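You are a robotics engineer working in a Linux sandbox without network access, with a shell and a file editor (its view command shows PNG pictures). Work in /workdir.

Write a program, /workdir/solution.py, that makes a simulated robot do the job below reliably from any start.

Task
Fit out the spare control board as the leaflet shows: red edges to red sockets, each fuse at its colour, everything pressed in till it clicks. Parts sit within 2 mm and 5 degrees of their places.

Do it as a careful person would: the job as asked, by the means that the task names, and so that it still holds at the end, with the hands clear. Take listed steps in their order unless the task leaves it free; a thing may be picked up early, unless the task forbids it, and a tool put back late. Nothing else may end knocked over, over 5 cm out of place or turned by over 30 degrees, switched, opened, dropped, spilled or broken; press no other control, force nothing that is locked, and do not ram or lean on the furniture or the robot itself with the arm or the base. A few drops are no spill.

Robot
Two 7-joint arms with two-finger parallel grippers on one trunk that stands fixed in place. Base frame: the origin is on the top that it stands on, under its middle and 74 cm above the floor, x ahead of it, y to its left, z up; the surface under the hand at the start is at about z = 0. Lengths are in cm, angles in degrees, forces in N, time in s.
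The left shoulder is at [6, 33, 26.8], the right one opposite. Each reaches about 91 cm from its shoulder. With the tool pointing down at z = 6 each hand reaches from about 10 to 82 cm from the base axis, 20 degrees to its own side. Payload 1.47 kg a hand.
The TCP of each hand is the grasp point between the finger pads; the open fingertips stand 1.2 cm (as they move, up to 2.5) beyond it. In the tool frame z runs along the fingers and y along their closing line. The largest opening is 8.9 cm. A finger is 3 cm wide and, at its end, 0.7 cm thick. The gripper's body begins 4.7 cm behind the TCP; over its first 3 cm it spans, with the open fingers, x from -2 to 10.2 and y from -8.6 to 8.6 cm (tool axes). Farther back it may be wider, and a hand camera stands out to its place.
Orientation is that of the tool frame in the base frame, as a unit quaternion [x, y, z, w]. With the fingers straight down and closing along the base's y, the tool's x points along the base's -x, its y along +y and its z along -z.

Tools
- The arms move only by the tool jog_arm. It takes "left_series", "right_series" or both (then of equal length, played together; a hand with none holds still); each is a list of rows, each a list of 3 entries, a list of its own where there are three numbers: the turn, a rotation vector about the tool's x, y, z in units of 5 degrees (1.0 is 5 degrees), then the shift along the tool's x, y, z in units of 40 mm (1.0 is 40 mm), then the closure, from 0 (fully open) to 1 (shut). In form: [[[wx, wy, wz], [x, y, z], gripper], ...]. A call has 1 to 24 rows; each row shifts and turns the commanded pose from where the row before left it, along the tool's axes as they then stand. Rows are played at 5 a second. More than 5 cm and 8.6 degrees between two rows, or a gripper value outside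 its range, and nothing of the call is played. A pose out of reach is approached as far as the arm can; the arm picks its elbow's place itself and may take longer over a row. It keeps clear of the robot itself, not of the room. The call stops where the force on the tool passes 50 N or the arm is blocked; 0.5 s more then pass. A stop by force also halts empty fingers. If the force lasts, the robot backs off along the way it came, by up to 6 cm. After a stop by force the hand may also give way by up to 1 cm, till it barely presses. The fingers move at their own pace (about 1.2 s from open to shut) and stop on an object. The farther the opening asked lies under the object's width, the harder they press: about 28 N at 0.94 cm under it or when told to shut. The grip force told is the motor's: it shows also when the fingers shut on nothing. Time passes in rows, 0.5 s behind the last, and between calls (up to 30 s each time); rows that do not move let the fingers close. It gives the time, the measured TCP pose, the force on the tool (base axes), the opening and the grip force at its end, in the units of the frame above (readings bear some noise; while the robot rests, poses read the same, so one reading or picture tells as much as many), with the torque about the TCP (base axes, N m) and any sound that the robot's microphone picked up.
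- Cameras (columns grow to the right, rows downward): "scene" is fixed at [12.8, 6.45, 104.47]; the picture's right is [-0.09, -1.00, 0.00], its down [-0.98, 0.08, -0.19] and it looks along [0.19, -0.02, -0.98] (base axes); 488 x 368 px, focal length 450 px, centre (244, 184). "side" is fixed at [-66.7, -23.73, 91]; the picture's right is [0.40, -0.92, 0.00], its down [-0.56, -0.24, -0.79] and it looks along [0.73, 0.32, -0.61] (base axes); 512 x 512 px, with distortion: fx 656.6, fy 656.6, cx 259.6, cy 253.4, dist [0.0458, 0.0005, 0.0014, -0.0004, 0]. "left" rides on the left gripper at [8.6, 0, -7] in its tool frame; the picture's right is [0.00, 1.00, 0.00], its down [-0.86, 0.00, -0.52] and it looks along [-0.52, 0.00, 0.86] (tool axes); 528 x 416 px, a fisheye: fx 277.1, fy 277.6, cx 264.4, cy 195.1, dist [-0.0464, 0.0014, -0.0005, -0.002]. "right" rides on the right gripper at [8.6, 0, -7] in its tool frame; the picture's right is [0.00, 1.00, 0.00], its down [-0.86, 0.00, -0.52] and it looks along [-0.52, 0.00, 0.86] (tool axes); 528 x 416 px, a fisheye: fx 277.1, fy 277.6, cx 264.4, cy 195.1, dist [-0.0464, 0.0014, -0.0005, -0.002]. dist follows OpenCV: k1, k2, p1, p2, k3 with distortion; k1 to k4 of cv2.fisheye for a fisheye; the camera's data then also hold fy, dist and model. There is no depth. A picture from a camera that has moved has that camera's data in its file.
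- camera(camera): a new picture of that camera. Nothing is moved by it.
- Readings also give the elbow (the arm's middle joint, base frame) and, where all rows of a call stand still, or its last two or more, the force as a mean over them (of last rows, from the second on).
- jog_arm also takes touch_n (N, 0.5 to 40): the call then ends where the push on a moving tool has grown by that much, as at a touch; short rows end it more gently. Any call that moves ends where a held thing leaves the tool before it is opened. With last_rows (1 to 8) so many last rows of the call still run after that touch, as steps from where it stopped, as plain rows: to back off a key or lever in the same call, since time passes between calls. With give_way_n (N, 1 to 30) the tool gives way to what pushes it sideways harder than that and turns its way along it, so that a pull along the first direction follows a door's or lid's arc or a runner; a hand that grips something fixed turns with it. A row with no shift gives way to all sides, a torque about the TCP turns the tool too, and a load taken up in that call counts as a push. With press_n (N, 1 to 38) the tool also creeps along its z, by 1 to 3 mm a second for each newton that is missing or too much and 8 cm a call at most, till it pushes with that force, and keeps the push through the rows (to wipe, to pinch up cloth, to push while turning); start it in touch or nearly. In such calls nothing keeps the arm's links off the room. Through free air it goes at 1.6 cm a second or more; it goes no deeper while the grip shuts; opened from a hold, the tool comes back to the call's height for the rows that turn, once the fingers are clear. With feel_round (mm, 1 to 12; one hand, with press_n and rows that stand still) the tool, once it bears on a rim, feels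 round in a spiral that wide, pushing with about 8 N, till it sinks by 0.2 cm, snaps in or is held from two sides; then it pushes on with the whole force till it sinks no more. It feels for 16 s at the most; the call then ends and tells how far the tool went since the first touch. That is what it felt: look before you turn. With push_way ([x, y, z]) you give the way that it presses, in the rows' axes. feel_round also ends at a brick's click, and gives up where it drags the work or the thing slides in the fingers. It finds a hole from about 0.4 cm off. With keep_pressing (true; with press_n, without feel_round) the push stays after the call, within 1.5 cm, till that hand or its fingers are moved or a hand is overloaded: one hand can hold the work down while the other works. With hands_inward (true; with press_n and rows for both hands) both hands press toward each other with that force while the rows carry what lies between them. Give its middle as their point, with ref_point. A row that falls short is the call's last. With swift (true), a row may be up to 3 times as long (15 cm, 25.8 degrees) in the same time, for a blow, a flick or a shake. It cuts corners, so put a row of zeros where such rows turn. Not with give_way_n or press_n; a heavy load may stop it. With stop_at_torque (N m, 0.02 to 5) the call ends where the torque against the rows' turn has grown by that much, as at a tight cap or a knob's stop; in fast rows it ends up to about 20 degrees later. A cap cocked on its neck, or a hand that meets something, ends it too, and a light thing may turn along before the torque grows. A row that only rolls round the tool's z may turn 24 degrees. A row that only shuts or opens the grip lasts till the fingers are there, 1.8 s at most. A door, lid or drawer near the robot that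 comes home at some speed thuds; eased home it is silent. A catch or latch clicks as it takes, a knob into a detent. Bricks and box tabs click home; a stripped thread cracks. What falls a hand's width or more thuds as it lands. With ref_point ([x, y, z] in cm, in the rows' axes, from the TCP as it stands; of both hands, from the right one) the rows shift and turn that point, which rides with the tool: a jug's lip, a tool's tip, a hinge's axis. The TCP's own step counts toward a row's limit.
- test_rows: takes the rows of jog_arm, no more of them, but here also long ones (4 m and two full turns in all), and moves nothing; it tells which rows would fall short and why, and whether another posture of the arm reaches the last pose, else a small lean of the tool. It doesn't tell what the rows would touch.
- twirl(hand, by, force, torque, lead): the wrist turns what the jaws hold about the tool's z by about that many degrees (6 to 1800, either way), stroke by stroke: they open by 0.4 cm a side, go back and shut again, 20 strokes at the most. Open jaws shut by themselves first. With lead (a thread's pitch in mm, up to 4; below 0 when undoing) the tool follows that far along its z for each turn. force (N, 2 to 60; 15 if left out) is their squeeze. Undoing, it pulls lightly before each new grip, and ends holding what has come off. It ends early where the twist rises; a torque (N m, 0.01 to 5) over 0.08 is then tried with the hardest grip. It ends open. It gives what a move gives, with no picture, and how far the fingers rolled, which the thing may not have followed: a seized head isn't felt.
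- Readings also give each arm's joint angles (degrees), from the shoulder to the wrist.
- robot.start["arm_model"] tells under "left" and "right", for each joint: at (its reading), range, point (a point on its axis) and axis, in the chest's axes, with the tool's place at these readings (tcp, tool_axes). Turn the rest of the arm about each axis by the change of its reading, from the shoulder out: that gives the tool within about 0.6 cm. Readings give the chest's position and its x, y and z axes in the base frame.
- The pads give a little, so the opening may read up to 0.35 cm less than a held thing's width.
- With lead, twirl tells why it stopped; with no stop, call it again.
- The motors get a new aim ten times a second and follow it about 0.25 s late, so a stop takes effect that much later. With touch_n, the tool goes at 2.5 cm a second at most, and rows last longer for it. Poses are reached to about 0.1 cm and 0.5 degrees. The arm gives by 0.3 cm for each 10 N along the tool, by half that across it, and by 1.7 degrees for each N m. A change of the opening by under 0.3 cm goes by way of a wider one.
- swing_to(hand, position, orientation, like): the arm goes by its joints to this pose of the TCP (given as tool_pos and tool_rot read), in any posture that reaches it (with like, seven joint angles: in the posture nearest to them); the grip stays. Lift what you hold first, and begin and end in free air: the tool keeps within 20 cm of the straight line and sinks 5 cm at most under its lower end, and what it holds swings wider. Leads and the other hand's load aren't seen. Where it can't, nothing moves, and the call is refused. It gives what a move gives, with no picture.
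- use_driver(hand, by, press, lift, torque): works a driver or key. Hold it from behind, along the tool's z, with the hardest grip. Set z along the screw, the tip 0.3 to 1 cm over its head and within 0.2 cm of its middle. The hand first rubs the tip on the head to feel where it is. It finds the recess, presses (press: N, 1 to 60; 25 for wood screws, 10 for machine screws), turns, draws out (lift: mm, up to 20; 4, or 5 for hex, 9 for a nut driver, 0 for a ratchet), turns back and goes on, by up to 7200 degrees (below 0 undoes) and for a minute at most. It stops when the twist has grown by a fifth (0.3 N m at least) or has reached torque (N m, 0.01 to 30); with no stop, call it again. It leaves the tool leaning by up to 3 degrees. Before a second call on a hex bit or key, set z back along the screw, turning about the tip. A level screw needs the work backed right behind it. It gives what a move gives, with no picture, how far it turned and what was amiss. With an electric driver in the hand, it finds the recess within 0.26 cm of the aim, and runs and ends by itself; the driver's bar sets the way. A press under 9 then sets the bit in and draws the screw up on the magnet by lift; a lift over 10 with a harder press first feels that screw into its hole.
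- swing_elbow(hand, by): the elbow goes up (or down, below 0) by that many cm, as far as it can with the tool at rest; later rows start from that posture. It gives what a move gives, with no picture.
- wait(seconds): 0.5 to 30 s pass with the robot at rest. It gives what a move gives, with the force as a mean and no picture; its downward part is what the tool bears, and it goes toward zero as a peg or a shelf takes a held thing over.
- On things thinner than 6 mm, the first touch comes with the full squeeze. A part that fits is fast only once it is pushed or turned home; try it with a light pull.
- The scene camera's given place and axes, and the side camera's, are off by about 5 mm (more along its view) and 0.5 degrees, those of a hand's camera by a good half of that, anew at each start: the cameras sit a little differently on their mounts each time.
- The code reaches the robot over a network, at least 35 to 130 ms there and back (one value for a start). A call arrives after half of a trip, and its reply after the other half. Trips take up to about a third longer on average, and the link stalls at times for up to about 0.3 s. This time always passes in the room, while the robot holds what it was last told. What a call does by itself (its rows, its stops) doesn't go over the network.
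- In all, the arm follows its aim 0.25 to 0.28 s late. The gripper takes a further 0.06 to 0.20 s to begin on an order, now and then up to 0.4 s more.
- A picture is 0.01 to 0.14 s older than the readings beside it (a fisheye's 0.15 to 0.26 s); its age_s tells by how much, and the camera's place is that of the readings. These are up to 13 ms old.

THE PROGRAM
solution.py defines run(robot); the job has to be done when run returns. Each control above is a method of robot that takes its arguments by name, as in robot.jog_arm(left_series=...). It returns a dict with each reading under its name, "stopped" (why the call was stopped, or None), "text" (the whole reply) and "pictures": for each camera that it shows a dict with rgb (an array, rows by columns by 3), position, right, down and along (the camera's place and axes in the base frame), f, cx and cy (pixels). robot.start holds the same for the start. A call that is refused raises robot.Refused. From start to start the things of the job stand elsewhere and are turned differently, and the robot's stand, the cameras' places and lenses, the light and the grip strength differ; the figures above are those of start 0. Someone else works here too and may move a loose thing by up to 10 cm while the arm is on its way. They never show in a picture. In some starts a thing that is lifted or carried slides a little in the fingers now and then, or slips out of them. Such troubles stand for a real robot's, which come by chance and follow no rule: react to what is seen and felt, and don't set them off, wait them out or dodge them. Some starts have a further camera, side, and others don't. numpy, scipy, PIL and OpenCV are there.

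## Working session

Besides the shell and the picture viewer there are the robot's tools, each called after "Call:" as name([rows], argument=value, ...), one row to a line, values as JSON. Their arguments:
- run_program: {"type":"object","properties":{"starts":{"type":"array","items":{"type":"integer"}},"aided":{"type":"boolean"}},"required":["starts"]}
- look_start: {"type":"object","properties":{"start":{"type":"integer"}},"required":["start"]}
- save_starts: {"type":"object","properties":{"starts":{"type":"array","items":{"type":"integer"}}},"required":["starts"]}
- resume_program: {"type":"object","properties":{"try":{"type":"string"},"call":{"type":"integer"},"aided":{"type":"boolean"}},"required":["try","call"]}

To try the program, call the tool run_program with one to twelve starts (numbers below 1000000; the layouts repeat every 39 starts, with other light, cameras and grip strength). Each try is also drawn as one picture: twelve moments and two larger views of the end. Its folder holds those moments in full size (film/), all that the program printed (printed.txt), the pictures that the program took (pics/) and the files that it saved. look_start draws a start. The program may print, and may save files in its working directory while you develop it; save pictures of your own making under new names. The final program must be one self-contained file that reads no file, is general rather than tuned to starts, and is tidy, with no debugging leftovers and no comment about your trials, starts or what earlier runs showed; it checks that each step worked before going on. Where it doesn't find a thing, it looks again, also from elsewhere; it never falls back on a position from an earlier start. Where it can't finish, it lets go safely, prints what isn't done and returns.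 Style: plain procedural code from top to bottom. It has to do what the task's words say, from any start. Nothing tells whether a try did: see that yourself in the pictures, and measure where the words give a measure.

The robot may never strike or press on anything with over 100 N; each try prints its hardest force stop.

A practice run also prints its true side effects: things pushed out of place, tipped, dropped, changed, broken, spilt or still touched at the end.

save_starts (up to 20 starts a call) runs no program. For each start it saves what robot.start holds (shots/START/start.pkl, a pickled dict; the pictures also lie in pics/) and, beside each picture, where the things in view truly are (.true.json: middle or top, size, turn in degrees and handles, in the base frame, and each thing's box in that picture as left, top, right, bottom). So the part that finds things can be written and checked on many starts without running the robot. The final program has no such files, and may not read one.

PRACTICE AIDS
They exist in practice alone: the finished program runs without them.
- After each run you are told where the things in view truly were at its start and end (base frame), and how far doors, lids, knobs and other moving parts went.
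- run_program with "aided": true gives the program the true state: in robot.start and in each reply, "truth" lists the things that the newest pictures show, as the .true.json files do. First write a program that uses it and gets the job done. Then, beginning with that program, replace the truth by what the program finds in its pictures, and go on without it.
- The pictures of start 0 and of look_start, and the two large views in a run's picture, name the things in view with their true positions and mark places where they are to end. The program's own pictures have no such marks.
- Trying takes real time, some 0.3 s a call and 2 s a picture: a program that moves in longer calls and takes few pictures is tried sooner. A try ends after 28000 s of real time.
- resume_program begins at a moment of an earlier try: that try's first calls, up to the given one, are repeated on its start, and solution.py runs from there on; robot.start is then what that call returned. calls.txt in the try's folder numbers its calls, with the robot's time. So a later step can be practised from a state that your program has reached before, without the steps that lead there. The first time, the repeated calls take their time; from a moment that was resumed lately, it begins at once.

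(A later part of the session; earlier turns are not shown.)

Call:
resume_program(try="023_start37", call=530, aided=true)

```text
start 37: the program ran to its end; ended at 1026 s after 11 calls; force stops 0; side effects: cb radio is still touched; picture: runs/026_start37/film.png
truly, at the start (base frame, cm): axis driver middle [28.7, 31.5, 0.7], turned 122.0 degrees; axis driver middle [46.1, 49.2, 1.1], turned 162.0 degrees; axis driver middle [45.0, 15.7, 1.1], turned -119.0 degrees; axis driver middle [45.0, 4.6, 1.1], turned -102.0 degrees; extruder driver middle [42.2, 9.6, 0.7], turned -169.0 degrees; blade fuse middle [40.8, 3.8, 0.3], turned -105.0 degrees; blade fuse middle [45.8, -8.3, 0.3], turned -60.0 degrees; blade fuse middle [29.2, -1.6, 0.9], turned 136.0 degrees; host module middle [18.7, 21.4, 1.0], turned 125.0 degrees; radio module middle [24.7, 12.5, 1.0], turned -110.0 degrees; terminal block middle [23.4, -2.8, 1.1], turned 171.0 degrees; fan bridge middle [46.1, 34.9, 2.0], turned 85.0 degrees; module holder middle [34.9, -5.0, 0.7], turned -78.0 degrees; driver holder middle [25.9, 41.1, 0.7], turned -68.0 degrees; leaflet middle [62.8, 15.7, 13.3], turned -91.0 degrees
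truly, at the end (base frame, cm): axis driver middle [35.0, 21.8, 3.0], turned -90.0 degrees; axis driver middle [35.0, 15.5, 2.9], turned -90.0 degrees; axis driver middle [35.0, 17.6, 2.9], turned -90.0 degrees; axis driver middle [35.0, 19.7, 2.9], turned -90.0 degrees; extruder driver middle [35.0, 13.4, 3.0], turned -90.0 degrees; blade fuse middle [31.7, 9.8, 2.6], turned -90.0 degrees; blade fuse middle [30.1, 10.0, 2.6], turned -90.0 degrees; blade fuse middle [28.5, 10.0, 2.6], turned 90.0 degrees; host module middle [18.7, 21.4, 1.0], turned 125.0 degrees; radio module middle [59.2, -9.2, 18.3], turned 48.0 degrees; terminal block middle [35.2, 9.8, 2.9], turned -90.0 degrees; fan bridge middle [45.0, 35.3, 2.0], turned 73.0 degrees; module holder middle [34.9, -5.0, 0.7], turned -78.0 degrees; leaflet middle [54.4, 25.9, 13.3], turned -107.0 degrees
side [([62.8, 15.7, 13.3], -91.0)] [ 25.  29. -10. 114.  30.  11. 150.]
side [([62.8, 15.7, 13.3], -91.0)] [  9.  -3.   2. 136.  23.  14. 116.]
stopped
side [([62.8, 15.7, 13.3], -91.0)] [  5.  42.   5.  62.  14. 103.  13.]
stopped
side [([62.8, 15.7, 13.3], -91.0)] [  5.  42.   5.  62.  13. 103.  12.]
there
side [([62.8, 15.7, 13.3], -91.0)] [ 15.  -3.  10. 136.  25.  14. 115.]
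there
side [([54.4, 25.9, 13.3], -107.0)] [ 32.  17.   4. 104. -34.  58. -84.]
```

```bash
cd /workdir && ls && ls src tmp | head -150 && wc -l src/*.py && cat mk.py
```

```text
mk.py
pics
runs
shots
solution.py
src
src_ctx3
src_ctx4
src_ctx5
src_ctx6
src_ctx7
start0
tmp
src:
arm.py
dev.py
dev2.py
devlib.py
e1.py
e2.py
e3.py
e4.py
e5.py
e6.py
e7.py
e8.py
ex.py
finding.py
geom.py
grasp.py
head.py
job.py
models.py
motion.py
parts.py
plan.py
pmodels.py
search.py
views.py
vision.py
x1.py
x2.py
x3.py
x4.py
x5.py

tmp:
a.png
a19.png
a5.png
b.png
board.pkl
board2.pkl
c.png
c.sh
c1.py
c2.py
cal12.pkl
cal19.pkl
cal36.pkl
cal5.pkl
cp.py
crop.py
crops.py
e.py
ed.py
f1.py
f2.py
f3.py
f4.py
f5.py
f6.py
f7.py
f8.py
fin.py
fit.py
g1.py
g2.py
g3.py
g4.py
g5.py
g6.py
g7.py
g8.py
ins.py
ins2.py
k1.py
k2.py
k3.py
k4.py
k5.py
lab.py
lab2.py
lg.py
m.py
m1.py
mont.py
mountL0.npy
o1.py
o1.txt
o2.txt
p1.py
params.json
params_keep.json
q1.py
q2.py
r1.py
r2.py
r3.py
r4.py
r5.py
r6.py
rf.py
rf2.py
s1.py
s2.py
s3.py
scenes0.png
scenes10.png
scenes20.png
scenes30.png
sm.py
t.py
t2.py
t3.py
truth.pkl
w12.pkl
w19.pkl
w36.pkl
w5.pkl
z.py
z2.py
z3.py
z4.py
   271 src/arm.py
    76 src/dev.py
    44 src/dev2.py
    67 src/devlib.py
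    24 src/e1.py
    35 src/e2.py
    20 src/e3.py
    30 src/e4.py
    15 src/e5.py
    20 src/e6.py
    26 src/e7.py
    42 src/e8.py
    32 src/ex.py
   289 src/finding.py
   100 src/geom.py
   126 src/grasp.py
     9 src/head.py
   354 src/job.py
   149 src/models.py
   142 src/motion.py
   219 src/parts.py
   226 src/plan.py
    56 src/pmodels.py
   134 src/search.py
   136 src/views.py
   238 src/vision.py
    14 src/x1.py
    22 src/x2.py
    35 src/x3.py
    21 src/x4.py
    18 src/x5.py
  2990 total
import sys,re
FILES='head geom models arm motion vision views search parts grasp plan finding job'.split()
final='final' in sys.argv
src=''.join(open(f'/workdir/src/{f}.py').read().rstrip()+'\n\n\n' for f in FILES+([] if final else ['dev']+sys.argv[1:]))
if final: src=re.sub(r'^ *trace\(.*\)\n','',src,flags=re.M).rstrip()+'\n'
open('/workdir/solution.py','w').write(src); compile(src,'s','exec'); print(len(src.splitlines()),'lines')
```

```bash
cd /workdir && cat src/head.py src/geom.py src/models.py src/arm.py
```

```text
import time

import cv2
import numpy as np
from scipy.ndimage import gaussian_filter
from scipy.spatial.transform import Rotation

state = {}

# ---------------------------------------------------------------- geometry

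UP = np.array([0.0, 0.0, 1.0])
POINT_DOWN = np.diag([-1.0, 1.0, -1.0])


def unit(v):
    return np.asarray(v, float) / (np.linalg.norm(v) + 1e-12)


def turn(axis, degrees):
    axis = np.eye(3)["xyz".index(axis)] if isinstance(axis, str) else unit(axis)
    return cv2.Rodrigues(axis * np.radians(degrees))[0]


def frame(rot=None, pos=(0, 0, 0)):
    T = np.eye(4)
    T[:3, :3] = np.eye(3) if rot is None else rot
    T[:3, 3] = pos
    return T


def inverse(T):
    return frame(T[:3, :3].T, -T[:3, :3].T @ T[:3, 3])


def apply(T, points):
    return np.asarray(points, float) @ T[:3, :3].T + T[:3, 3]


def shifted(T, by):
    return frame(T[:3, :3], T[:3, 3] + by)


def rotation_vector(rot):
    return Rotation.from_matrix(rot).as_rotvec()


def nudged(T, step):
    """T shifted by step[:3] and turned about its own origin by step[3:], both in the outer axes."""
    return frame(cv2.Rodrigues(np.array(step[3:], float))[0] @ T[:3, :3], T[:3, 3] + step[:3])


def difference(A, B):
    """The step that nudges B onto A."""
    return np.r_[A[:3, 3] - B[:3, 3], rotation_vector(A[:3, :3] @ B[:3, :3].T)]


def apart(A, B):
    step = difference(A, B)
    return np.linalg.norm(step[:3]), np.degrees(np.linalg.norm(step[3:]))


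def heading(T, axis=0):
    return np.degrees(np.arctan2(T[1, axis], T[0, axis]))


# ---------------------------------------------------------------- cameras


def camera_frame(picture):
    u, _, vt = np.linalg.svd(np.column_stack([picture["right"], picture["down"], picture["along"]]))
    return frame(u @ vt, picture["position"])


def lens_of(picture):
    return {"f": np.array([picture["f"], picture.get("fy", picture["f"])]),
            "centre": np.array([picture["cx"], picture["cy"]]),
            "dist": np.array(picture.get("dist", np.zeros(5)), float),
            "fisheye": picture.get("model") == "fisheye"}


def project(lens, points):
    """Pixels of points given in the camera's frame."""
    points = np.asarray(points, float)
    k = lens["dist"]
    if lens["fisheye"]:
        radius = np.hypot(points[..., 0], points[..., 1]) + 1e-9
        angle = np.minimum(np.arctan2(radius, points[..., 2]), 1.45)
        a2 = angle * angle
        scale = angle * (1 + a2 * (k[0] + a2 * (k[1] + a2 * (k[2] + a2 * k[3])))) / radius
        flat = points[..., :2] * scale[..., None]
    else:
        flat = points[..., :2] / np.maximum(points[..., 2:], 1e-3)
        r2 = np.minimum((flat ** 2).sum(-1, keepdims=True), 4.0)
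        flat = flat * (1 + r2 * (k[0] + r2 * k[1]))
    return flat * lens["f"] + lens["centre"]


def rays(lens, pixels):
    """Unit directions, in the camera's frame, through these pixels."""
    flat = (np.asarray(pixels, float) - lens["centre"]) / lens["f"]
    radius = np.hypot(flat[..., 0], flat[..., 1]) + 1e-9
    k = lens["dist"] if lens["fisheye"] else np.r_[lens["dist"][:2], 0, 0]
    a = radius
    for _ in range(6):
        a2 = np.minimum(a * a, 2.2)
        a = radius / (1 + a2 * (k[0] + a2 * (k[1] + a2 * (k[2] + a2 * k[3]))))
    angle = a if lens["fisheye"] else np.arctan(a)
    return np.concatenate([flat * (np.sin(angle) / radius)[..., None], np.cos(angle)[..., None]], -1)
# ---------------------------------------------------------------- the things, as boxes (cm)
# Each part has its origin under its middle at the tips of its pins, with its red edge toward -x.
# The board's x runs to the right as seen from its front, its y toward the leaflet.

COLOURS = {
    "blue": (0.14, 0.2, 0.7), "gold": (0.7, 0.47, 0.06), "sky": (0.13, 0.42, 0.72), "yellow": (0.8, 0.65, 0.1),
    "red": (0.68, 0.14, 0.14), "green": (0.2, 0.58, 0.25), "plug": (0.12, 0.4, 0.15), "purple": (0.25, 0.17, 0.45),
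    "orange": (0.7, 0.28, 0.07), "white": (0.7, 0.7, 0.68), "black": (0.1, 0.1, 0.1), "steel": (0.65, 0.65, 0.65),
    "pin": (0.55, 0.4, 0.15), "solder": (0.7, 0.6, 0.35), "red hole": (0.25, 0.03, 0.03),
    "black hole": (0.03, 0.03, 0.03), "chip": (0.16, 0.16, 0.16), "pcb": (0.1, 0.32, 0.2),
    "shade": (0.2, 0.2, 0.2), "plate": (0.38, 0.39, 0.41), "grey": (0.56, 0.56, 0.57), "paper": (0.72, 0.7, 0.66)}
PITCH, PLATE_TOP, PCB_TOP, SOCKET_TOP = 0.254, 0.6, 1.56, 2.39
DRIVER_XS = (-5.7, -3.6, -1.5, 0.6, 2.7)
FUSE_YS = (-0.8, -2.4, -4.0)
DRIVERS = {"axis driver": "blue", "extruder driver": "gold"}
FUSES = {"red": "red fuse", "sky": "blue fuse", "yellow": "yellow fuse"}
# The board's pin sockets: (colour, x, y, pins).
SOCKETS = ([(colour, x + side, 2.5, 8) for x in DRIVER_XS for colour, side in (("red", -0.635), ("black", 0.635))]
           + [("red", -6.2, -2.6, 13), ("black", -1.6, -2.6, 10), ("red", 0.81, -2.6, 7), ("black", 2.59, -2.6, 7)])


def block(material, x, y, width, depth, z0, z1):
    return (material, x - width / 2, x + width / 2, y - depth / 2, y + depth / 2, z0, z1)


def spaced(count, pitch):
    return (np.arange(count) - (count - 1) / 2) * pitch


def ring(material, x, y, width, depth, wall, z0, z1):
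    return ([block(material, x + side * (width - wall) / 2, y, wall, depth, z0, z1) for side in (-1, 1)]
            + [block(material, x, y + side * (depth - wall) / 2, width, wall, z0, z1) for side in (-1, 1)])


def module_boxes(colour, width, depth, edge, row_x, pins):
    """A small circuit board with a red edge, standing on a red and a black row of pins."""
    boxes = [block(colour, 0, 0, width, depth, 0.85, 1.0), block("red", (edge - width) / 2, 0, edge, depth, 1.0, 1.005)]
    for material, x, count in zip(("red", "black"), (-row_x, row_x), pins):
        boxes.append(block(material, x, 0, 0.24, count * PITCH - 0.01, 0.6, 0.85))
        for y in spaced(count, PITCH):
            boxes += [block("pin", x, y, 0.045, 0.045, 0, 0.6), block("solder", x, y, 0.08, 0.08, 1.0, 1.03)]
    return boxes


def heatsink_boxes(colour, width, depth, top, fins):
    return ([block(colour, 0, 0, width, depth, 1.0, 1.29)]
            + [block(colour, x, 0, 0.094, depth, 1.29, top) for x in spaced(fins, (width - 0.094) / (fins - 1))])


def board_boxes():
    boxes = [block("plate", 0.11, 0, 19.92, 13.14, 0, 0.58), block("pcb", 0.11, 0, 16.42, 10.45, 1.4, PCB_TOP),
             block("shade", 0.11, 0, 16, 10, 0.58, 1.4)]
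    for colour, x, y, pins in SOCKETS:
        length = pins * PITCH + 0.135
        boxes += ring(colour, x, y, 0.39, length, 0.08, PCB_TOP, SOCKET_TOP)
        boxes += [block(colour, x, y + rib, 0.38, 0.06, PCB_TOP, SOCKET_TOP - 0.07) for rib in spaced(pins - 1, PITCH)]
        boxes.append(block(colour + " hole", x, y, 0.37, length - 0.02, PCB_TOP, SOCKET_TOP - 0.09))
    boxes += [block("chip", x, 0.86, 0.5, 0.4, PCB_TOP, PCB_TOP + 0.03) for x in DRIVER_XS]
    for x in (-7.15, 4.15):
        boxes += ring("black", x, 2.5, 0.71, 2.78, 0.13, PCB_TOP, 2.18)
    boxes += ring("green", 6.3, 2.7, 2.49, 1.37, 0.11, PCB_TOP, 2.48) + [("green", 5.1, 5.75, 2.97, 3.35, PCB_TOP, 2.4)]
    for y, colour in zip(FUSE_YS, FUSES):
        boxes += ring("black", 6.2, y, 2.05, 0.65, 0.2, PCB_TOP, SOCKET_TOP)
        boxes += [block("black hole", 6.2, y, 2.0, 0.6, PCB_TOP, SOCKET_TOP - 0.05),
                  block(colour, 4.79, y, 0.6, 0.6, PCB_TOP, PCB_TOP + 0.01)]
    return boxes


def make_model(boxes, solids=None):
    """A drawable model from rows of (material, x0, x1, y0, y1, z0, z1); solids are its coarser shape."""
    spans = np.array([box[1:] for box in boxes], float).reshape(-1, 3, 2)
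    lo, hi = spans.min(2), spans.max(2)
    names = sorted({box[0] for box in boxes})
    coarse = np.array([box[1:] for box in solids or boxes], float).reshape(-1, 3, 2)
    return {"lo": lo, "hi": hi, "corners": lo[:, None] + SIGNS * (hi - lo)[:, None],
            "bounds": (lo.min(0), hi.max(0)), "names": names,
            "material": np.array([names.index(box[0]) for box in boxes]),
            "colours": np.array([COLOURS[name] for name in names], float),
            "centres": coarse.mean(2), "halves": np.ptp(coarse, axis=2) / 2}


def make_models():
    solid = lambda *sizes: block("", *sizes)
    models = {}
    for kind, colour in DRIVERS.items():
        models[kind] = make_model(
            module_boxes("white", 1.51, 2.02, 0.2, 0.635, (8, 8)) + heatsink_boxes(colour, 1.09, 1.38, 2.18, 5),
            [solid(0, 0, 1.52, 2.03, 0.6, 1.0), solid(0, 0, 1.1, 1.4, 1.0, 2.2), solid(0, 0, 1.34, 1.86, 0, 0.6)])
    for colour, kind in FUSES.items():
        models[kind] = make_model(
            [block(colour, 0, 0, 1.88, 0.48, 0.64, 1.81)] + [block("steel", x, 0, 0.5, 0.07, 0, 0.64) for x in (-0.47, 0.47)],
            [solid(0, 0, 1.9, 0.5, 0.64, 1.82), solid(0, 0, 1.46, 0.08, 0, 0.64)])
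    models["terminal block"] = make_model(
        [block("green", 0, 0, 2.28, 1.28, 0.9, 2.24), ("plug", -0.5, 1.05, -0.485, 0.485, 0, 0.9),
         ("plug", -1.05, -0.5, -0.485, 0.17, 0, 0.9)]
        + [block("black", x, -0.64, 0.33, 0.01, 1.22, 1.71) for x in spaced(4, 0.51)]
        + [block("steel", x, 0.1, 0.25, 0.25, 2.24, 2.25) for x in spaced(4, 0.51)],
        [solid(0, 0, 2.3, 1.3, 0.9, 2.25), solid(0, 0, 2.1, 0.97, 0, 0.9)])
    models["radio module"] = make_model(
        module_boxes("black", 2.09, 2.8, 0.24, 0.89, (7, 7)) + [block("steel", 0, -0.3, 1.42, 1.74, 1.0, 1.42)],
        [solid(0, 0, 2.1, 2.8, 0.85, 1.0), solid(0, -0.3, 1.44, 1.76, 1.0, 1.42), solid(0, 0, 2.03, 1.8, 0, 0.85)])
    models["host module"] = make_model(
        module_boxes("purple", 5.49, 3.97, 0.31, 2.3, (13, 10)) + heatsink_boxes("steel", 3.39, 2.99, 2.1, 11),
        [solid(0, 0, 5.5, 4.0, 0.85, 1.0), solid(0, 0, 3.4, 3.0, 1.0, 2.1), solid(0, 0, 4.85, 3.3, 0, 0.85)])
    fan = [block("orange", 0, 0, 11.88, 4.18, 2.73, 2.98)]
    for side in (-1, 1):
        fan += [block("orange", side * 5.65, 0, 0.58, 4.18, 0.6, 2.73), block("orange", side * 5.65, 0, 0.3, 2.4, 0, 0.6),
                block("black", side * 2.6, 0, 3.98, 3.98, 2.98, 3.98)]
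    models["fan bridge"] = make_model(fan)
    plate = block("grey", 0, 0, 17, 11, 0, PLATE_TOP)
    models["driver holder"] = make_model(
        [plate] + [block("grey", 2.78 * k, 2.8 if k % 2 else -2.8, 1.02, 1.8, 0.5, 1.38) for k in range(-2, 3)])
    models["module holder"] = make_model(
        [plate, block("grey", -3.85, 2.45, 4.3, 3, 0.5, 1.4), block("grey", 4.78, 2.45, 1.55, 2.2, 0.5, 1.4)]
        + [block("grey", 2.22 + x, -3.1, 2.3, 0.8, 0.5, 1.46) for x in spaced(3, 4.03)])
    models["board"] = make_model(
        board_boxes(),
        [solid(0.11, 0, 19.95, 13.15, 0, 0.65), solid(0.11, 0, 16.45, 10.45, 0.6, PCB_TOP + 0.03), solid(6.3, 2.7, 2.5, 1.4, 1, 2.48)]
        + [solid(x, y, 0.42, pins * PITCH + 0.14, 1, SOCKET_TOP) for _, x, y, pins in SOCKETS]
        + [solid(x, 2.5, 0.72, 2.8, 1, 2.2) for x in (-7.15, 4.15)]
        + [solid(6.2, y, 2.06, 0.66, 1, SOCKET_TOP) for y in FUSE_YS])
    return models


SIGNS = np.array([[x, y, z] for x in (0, 1) for y in (0, 1) for z in (0, 1)])
MODELS = make_models()

BENCH = (make_model([("grey", -300, 300, -300, 300, -20, 0)]), np.eye(4))

# The ways to grip each kind: a box round its upright (width, depth, bottom, top), and the axes across which it is taken.
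GRIPS = {**{kind: [(1.1, 1.4, 1.0, 2.2, "yx"), (1.52, 2.03, 0.6, 1.0, "yx"), (0.2, 1.0, 0, 2.18, "z")] for kind in DRIVERS},
         **{kind: [(1.9, 0.5, 0.64, 1.82, "xy"), (0.5, 0.08, 0, 1.82, "z")] for kind in FUSES.values()},
         "terminal block": [(2.3, 1.3, 0.9, 2.25, "xy"), (1.2, 0.5, 0, 2.25, "z")],
         "radio module": [(2.1, 2.8, 0.85, 1.0, "yx")],
         "host module": [(3.4, 3.0, 1.0, 2.1, "yx"), (5.5, 4.0, 0.85, 1.0, "y")],
         "fan bridge": [(11.88, 4.18, 2.73, 2.98, "y")]}
# For passing a part from hand to hand: the first hand grips it below this height, the second above.
WAISTS = {**{kind: 1.42 for kind in DRIVERS}, **{kind: 1.2 for kind in FUSES.values()}, "terminal block": 1.55, "host module": 1.42}
# The leaflet's steps: kind, seated place on the board, and height of the rim that the pins meet first.
STEPS = ([("axis driver", (x, 2.5, 1.8), SOCKET_TOP) for x in DRIVER_XS[:4]]
         + [("extruder driver", (DRIVER_XS[4], 2.5, 1.8), SOCKET_TOP)]
         + [(kind, (6.2, y, 1.75), SOCKET_TOP) for kind, y in zip(FUSES.values(), FUSE_YS)]
         + [("terminal block", (6.3, 2.7, 1.57), 2.48), ("radio module", (1.7, -2.6, 1.8), SOCKET_TOP),
            ("host module", (-3.9, -2.6, 1.8), SOCKET_TOP), ("fan bridge", (-1.5, 2.5, 1.58), 2.18)])
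PLACES = {kind: place for kind, place, _ in STEPS}
COUNTS = {kind: sum(step[0] == kind for step in STEPS) for kind, _, _ in STEPS}
EITHER_WAY_ROUND = (*FUSES.values(), "fan bridge")
# Pins in rows can slip down beside their sockets, so these parts are fitted with the fingers closing across the rows.
ON_PIN_ROWS = (*DRIVERS, "radio module", "host module")
# ---------------------------------------------------------------- arms: kinematics and clearance

HANDS = ("left", "right")
# Balls (link, x, y, z, radius) that cover the right arm standing straight up, from its shoulder;
# the left arm is its mirror image.
ARM_BALLS = np.array([
    [2, 0, 8, 0, 6.0], [2, 0, 8, 9, 6.0], [2, 0, 0, 11, 5.8], [3, 0, 0, 20, 5.4], [3, 4.5, 0, 28.5, 5.6],
    [4, 5.3, -9, 29.3, 5.2], [4, 0, -8, 36, 5.2], [4, -2.5, 0, 39, 5.0], [4, -2.5, 0, 45, 4.6],
    [5, -2.5, -2, 50, 4.4], [5, -2.5, -6.5, 54, 3.4], [5, -2.5, -7.5, 59, 3.4], [5, -2.5, -7, 63.5, 4.2],
    [6, -2.5, 0, 63.5, 4.8], [6, -6.5, 0, 63.5, 4.8], [6, -10.1, 0, 63, 4.8], [6, -10.1, 0, 69, 4.4]])
# Balls (x, y, z, radius) that cover the gripper's body, knuckles and camera, in the tool frame.
HAND_BALLS = np.array([
    [0, 0, -15, 4.4], [0, 0, -11.5, 4.2], [0, 3.2, -7.7, 3.0], [0, -3.2, -7.7, 3.0], [0, 0, -7.7, 3.0],
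    [8.6, 0, -7.5, 1.9], [5.5, 0, -9, 1.6], [-4.0, 0, -9.8, 2.6],
    [0, 6.5, -5.5, 2.2], [0, -6.5, -5.5, 2.2]])
EASY_RANGE = np.array([[-160, 160], [-52, 70], [-85, 85], [40, 168], [-105, 105], [-50, 145], [-170, 170]])
JOINT_WEIGHTS = np.array([1, 1, 0.8, 0.8, 0.5, 0.5, 0.3])
TRUNK_BALLS = np.array([[0, 0, 3, 6], [4, 0, 9, 3.8], [-1, 0, 9, 5], [-6, 0, 9, 5]]
                       + [[-0.2 * (z - 10), 0, z, 3.0] for z in range(14, 95, 4)], float)


def read_arm_model(hand):
    """Joint axes and tool frame of the arm standing straight up, in the base frame."""
    model = state["readings"]["arm_model"][hand]
    chest = frame(np.array(state["readings"]["chest axes"]).T, state["readings"]["chest position"])
    points, axes, T = [], [], chest
    for point, axis, angle in zip(np.array(model["point"]), np.array(model["axis"]), model["at"]):
        points.append(apply(T, point))
        axes.append(unit(T[:3, :3] @ axis))
        rot = turn(axis, -angle)
        T = T @ frame(rot, point - rot @ point)
    u, _, vt = np.linalg.svd(np.array(model["tool_axes"]).T)
    tool = T @ frame(u @ vt, model["tcp"])
    axes = np.array(axes)
    cross = np.cross(np.eye(3)[None], axes[:, None, :])
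    links = np.r_[ARM_BALLS[:, 0], np.full(len(HAND_BALLS), 7)].astype(int) - 1
    mirror = [1, 1 if hand == "right" else -1, 1]
    centres = np.vstack([ARM_BALLS[:, 1:4] * mirror + points[0], apply(tool, HAND_BALLS[:, :3])])
    column = [np.r_[points[0][:2], z, 6.3] for z in (0, 6, 12, 18, 24, 28)] + [np.r_[points[0][:2] - [6.5, 0], 2.5, 3.6]]
    return {"points": np.array(points), "axes": axes, "cross": cross, "cross2": cross @ cross, "tool": tool,
            "range": np.array(model["range"]), "links": links, "centres": centres,
            "radii": np.r_[ARM_BALLS[:, 4], HAND_BALLS[:, 3]], "column": np.array(column)}


def link_frames(hand, joints):
    """For postures (n, 7): turns (n, 7, 3, 3) and shifts (n, 7, 3) of the links from the straight arm."""
    arm = state["arms"][hand]
    a = np.radians(np.atleast_2d(joints))[..., None, None]
    own = np.eye(3) + np.sin(a) * arm["cross"] + (1 - np.cos(a)) * arm["cross2"]
    shift = arm["points"] - (own @ arm["points"][..., None])[..., 0]
    for i in range(1, 7):
        shift[:, i] = shift[:, i - 1] + (own[:, i - 1] @ shift[:, i, :, None])[..., 0]
        own[:, i] = own[:, i - 1] @ own[:, i]
    return own, shift


def tool_frames(hand, joints):
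    rot, shift = link_frames(hand, joints)
    T = np.tile(np.eye(4), (len(rot), 1, 1))
    T[:, :3, :3], T[:, :3, 3] = rot[:, 6], shift[:, 6]
    return T @ state["arms"][hand]["tool"]


def solve_postures(hand, goals, seeds, rounds=30):
    """Postures near the seeds (n, 7) that put the tool at the goals, and which of them get there."""
    arm = state["arms"][hand]
    q = np.array(seeds, float).reshape(-1, 7)
    goals = np.broadcast_to(goals, (len(q), 4, 4))
    reached = np.zeros(len(q), bool)
    todo = np.arange(len(q))
    for _ in range(rounds):
        rot, shift = link_frames(hand, q[todo])
        tip = rot[:, 6] @ arm["tool"][:3, 3] + shift[:, 6]
        rest = goals[todo, :3, :3] @ (rot[:, 6] @ arm["tool"][:3, :3]).transpose(0, 2, 1)
        error = np.hstack([(goals[todo, :3, 3] - tip) / 30, rotation_vector(rest)])
        size = np.linalg.norm(error, axis=1)
        reached[todo] = size < 0.002
        axes = (rot @ arm["axes"][..., None])[..., 0]
        points = (rot @ arm["points"][..., None])[..., 0] + shift
        J = np.concatenate([np.cross(axes, tip[:, None] - points) / 30, axes], 2)
        error *= np.minimum(1, 0.6 / (size + 1e-9))[:, None]
        step = J @ np.linalg.solve(J.transpose(0, 2, 1) @ J + 0.003 * np.eye(6), error[..., None])
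        moved = q[todo] + np.degrees(step[..., 0])
        moved[:, ::2] = (moved[:, ::2] + 180) % 360 - 180
        moved[:, 1::2] = np.clip(moved[:, 1::2], arm["range"][1::2, 0], arm["range"][1::2, 1])
        q[todo] = moved
        todo = todo[size >= 0.002]
        if not len(todo):
            break
    return q, reached & (joint_margin(hand, q) > 0)


def joint_margin(hand, joints):
    limits = state["arms"][hand]["range"]
    return np.minimum(joints - limits[:, 0], limits[:, 1] - joints).min(-1)


def arm_balls(hand, joints):
    arm = state["arms"][hand]
    rot, shift = link_frames(hand, joints)
    return (rot[:, arm["links"]] @ arm["centres"][..., None])[..., 0] + shift[:, arm["links"]]


def box_distance(points, boxes):
    """Least signed distance of points (..., 3) from boxes given as (frame, half sizes)."""
    least = np.full(points.shape[:-1], 99.0)
    for T, half in boxes:
        out = np.abs((points - T[:3, 3]) @ T[:3, :3]) - half
        least = np.minimum(least, np.linalg.norm(np.maximum(out, 0), axis=-1) + np.minimum(out.max(-1), 0))
    return least


def ball_gap(centres, radii, others):
    """Least gap between balls (n, k, 3) and fixed balls (m, 4)."""
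    squared = (centres ** 2).sum(-1)[..., None] - 2 * centres @ others[:, :3].T + (others[:, :3] ** 2).sum(-1)
    return (np.sqrt(np.maximum(squared, 0)) - others[:, 3] - radii[:, None]).min((1, 2))


def other_hand(hand):
    return HANDS[1 - HANDS.index(hand)]


def joints_of(hand):
    return np.array(state["readings"][hand + "_joint angles"])


def clearances(hand, joints, extra=(), other=None):
    """Least gaps (cm) of the arm in these postures: from the bench and low things, from tall things, from the robot.

    extra holds further balls in the tool frame; other is the other arm's posture, if it counts.
    """
    arm = state["arms"][hand]
    joints = np.atleast_2d(joints)
    centres, radii, links = arm_balls(hand, joints), arm["radii"], arm["links"]
    if len(extra):
        extra = np.array(extra, float)
        tools = tool_frames(hand, joints)
        more = (tools[:, None, :3, :3] @ extra[:, :3, None])[..., 0] + tools[:, None, :3, 3]
        centres, radii = np.concatenate([centres, more], 1), np.r_[radii, extra[:, 3]]
        links = np.r_[links, np.full(len(extra), 6)]
    below = centres[..., 2].copy()
    near = below - radii < 9
    below[near] = np.minimum(below[near], box_distance(centres[near], state["low boxes"]))
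    own = [ball_gap(centres, radii, np.vstack([TRUNK_BALLS, state["arms"][other_hand(hand)]["column"]])) - 0.7,
           ball_gap(centres[:, links >= 4], radii[links >= 4], arm["column"]) - 1.2]
    for upper, lower in ((links == 1, links >= 4), (links == 2, links >= 5), ((links == 3) | (links == 4), links == 6)):
        between = np.linalg.norm(centres[:, upper, None] - centres[:, None, lower], axis=-1)
        own.append((between - radii[upper, None] - radii[lower]).min((1, 2)) - 1.5)
    if other is not None:
        name = other_hand(hand)
        balls = np.c_[arm_balls(name, other)[0], state["arms"][name]["radii"]]
        own.append(ball_gap(centres, radii, np.vstack([balls, np.r_[tool_frames(name, other)[0, :3, 3], 6.0]])) - 3)
    return np.c_[(below - radii).min(1), (box_distance(centres, state["walls"]) - radii).min(1) - 2, np.min(own, 0)]


def travel_balls(hand):
    """Balls round the fingers and what they hold, for moves through free air."""
    half = state["readings"][hand + "_finger_gap"] / 2 + 0.4
    balls = [[0, half, 0.8, 2.2], [0, -half, 0.8, 2.2]]
    part = state["held"][hand]
    if part is not None:
        lo, hi = MODELS[part["kind"]]["bounds"]
        radius = np.linalg.norm((hi - lo)[1:]) / 2 + 0.3
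        for x in np.linspace(lo[0], hi[0], 5)[[1, 3]]:
            balls.append(np.r_[apply(part["in_hand"], np.r_[x, (lo + hi)[1:] / 2]), radius])
    return np.array(balls)


def posture_cost(hand, joints, gaps):
    """Low for postures with room to spare, far from the joints' limits, with the elbow up and nothing twisted."""
    limits = state["arms"][hand]["range"]
    margins = np.minimum(joints - limits[:, 0], limits[:, 1] - joints)
    rot, shift = link_frames(hand, joints)
    elbow = (rot[:, 3] @ state["arms"][hand]["points"][3] + shift[:, 3])[:, 2]
    twisted = np.maximum(0, np.maximum(EASY_RANGE[:, 0] - joints, joints - EASY_RANGE[:, 1])).sum(1)
    return ((np.maximum(0, 1 - margins / 25) ** 2).sum(1) * 4 + np.maximum(0, 1 - gaps.min(1) / 4) ** 2 * 4
            + np.maximum(0, 1 - np.abs(joints[:, 5]) / 25) ** 2 + twisted / 12
            + (56 - elbow) / 15 + (joints[:, 4] / 110) ** 2 + (joints[:, 2] / 110) ** 2)


def find_postures(hand, goals, extra=(), other=None, least_gap=0.6, seeds=24):
    """For each goal, the clear postures that reach it and their costs, best first."""
    arm = state["arms"][hand]
    goals = np.array(goals).reshape(-1, 4, 4)
    q = state["random"].normal([0, 10, 0, 110, 0, 50, 0], [35, 30, 40, 30, 55, 45, 130], (len(goals), seeds, 7))
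    toward = goals[:, :3, 3] - 20 * goals[:, :3, 2] - arm["points"][0]
    q[..., 0] += (np.degrees(np.arctan2(toward[:, 1], toward[:, 0])) * arm["axes"][0, 2])[:, None]
    q[:, 0] = joints_of(hand)
    q = np.clip(q.reshape(-1, 7), arm["range"][:, 0], arm["range"][:, 1])
    q, good = solve_postures(hand, np.repeat(goals, seeds, 0), q)
    good &= joint_margin(hand, q) > 5
    cost = np.full(len(q), np.inf)
    if good.any():
        gaps = clearances(hand, q[good], extra, other)
        cost[good] = np.where(gaps.min(1) >= least_gap, posture_cost(hand, q[good], gaps), np.inf)
    found = []
    for postures, costs in zip(q.reshape(-1, seeds, 7), cost.reshape(-1, seeds)):
        order = np.argsort(costs)[:np.isfinite(costs).sum()]
        found.append((postures[order], costs[order]))
    return found


def travel_gaps(hand, joints, zone):
    """The clearances for a move through free air; the edge of the zone, a box for the tool to stay in, counts as tall."""
    gaps = clearances(hand, joints, travel_balls(hand), joints_of(other_hand(hand)))
    if zone is not None:
        gaps[:, 1] = np.minimum(gaps[:, 1], np.maximum(4.5 - box_distance(tool_frames(hand, joints)[:, :3, 3], [zone]), 0))
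    return gaps


def way_is_clear(hand, start, goal, ends):
    """Whether a straight joint move keeps off everything; near the ends of its path it may be as close as they are."""
    postures, end_gaps, zone = ends
    q = np.linspace(start, goal, 3 + int(np.abs((goal - start) * JOINT_WEIGHTS).max() / 2))
    from_ends = np.linalg.norm((q[:, None] - postures) * JOINT_WEIGHTS, axis=-1)[..., None]
    needed = np.minimum([2.5, 2.5, 1.5], (end_gaps - 0.4 + from_ends / 15).min(1))
    return bool((travel_gaps(hand, q, zone) >= needed).all())


def grow_trees(hand, ends):
    """A chain of postures from one end to the other, found by growing a random tree from each; or None."""
    postures, random = ends[0], state["random"]
    trees = [[(q, None)] for q in postures]
    for tree, tool in zip(trees, tool_frames(hand, postures)):
        for rise in (5, 12, 22):
            q, good = solve_postures(hand, shifted(tool, rise * UP), tree[-1][0])
            if good[0] and way_is_clear(hand, tree[-1][0], q[0], ends):
                tree.append((q[0], len(tree) - 1))
    lowest, highest = np.minimum(EASY_RANGE[:, 0], postures.min(0)), np.maximum(EASY_RANGE[:, 1], postures.max(0))
    for attempt in range(700):
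        tree, target = trees[attempt % 2], trees[1 - attempt % 2]
        if attempt >= 1:
            aim = postures[0] + (postures[1] - postures[0]) * random.uniform() + random.normal(0, 15 + attempt / 12, 7)
            aim = np.clip(aim, lowest, highest)
            near = int(np.argmin([np.linalg.norm((q - aim) * JOINT_WEIGHTS) for q, _ in tree]))
            step = aim - tree[near][0]
            aim = tree[near][0] + step * min(1, 50 / np.linalg.norm(step * JOINT_WEIGHTS))
            if not way_is_clear(hand, tree[near][0], aim, ends):
                continue
            tree.append((aim, near))
        near = int(np.argmin([np.linalg.norm((q - tree[-1][0]) * JOINT_WEIGHTS) for q, _ in target]))
        if way_is_clear(hand, tree[-1][0], target[near][0], ends):
            halves = [[], []]
            for half, nodes, index in zip(halves, (tree, target), (len(tree) - 1, near)):
                while index is not None:
                    posture, index = nodes[index]
                    half.append(posture)
            return halves[attempt % 2][::-1] + halves[1 - attempt % 2]
    return None


def plan_path(hand, start, goal, zone):
    """Postures to pass, ending with the goal, such that straight joint moves between them are clear; or None."""
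    ends = np.array([start, goal]), travel_gaps(hand, [start, goal], zone), zone
    if ends[1][1].min() < -0.5:
        return None
    chain = [start, goal] if way_is_clear(hand, start, goal, ends) else grow_trees(hand, ends)
    for share in (0.6, 0.5, 0.3, 0.2, 0) if chain else ():
        i = 1
        while i < len(chain) - 1:
            before, here, after = chain[i - 1:i + 2]
            if way_is_clear(hand, before, after, ends):
                del chain[i]
                continue
            chord = (after - before) * JOINT_WEIGHTS
            along = np.clip((here - before) * JOINT_WEIGHTS @ chord / (chord @ chord), 0, 1)
            tighter = here + share * (before + along * (after - before) - here)
            if way_is_clear(hand, before, tighter, ends) and way_is_clear(hand, tighter, after, ends):
                chain[i] = tighter
            i += 1
    return chain and chain[1:]
```

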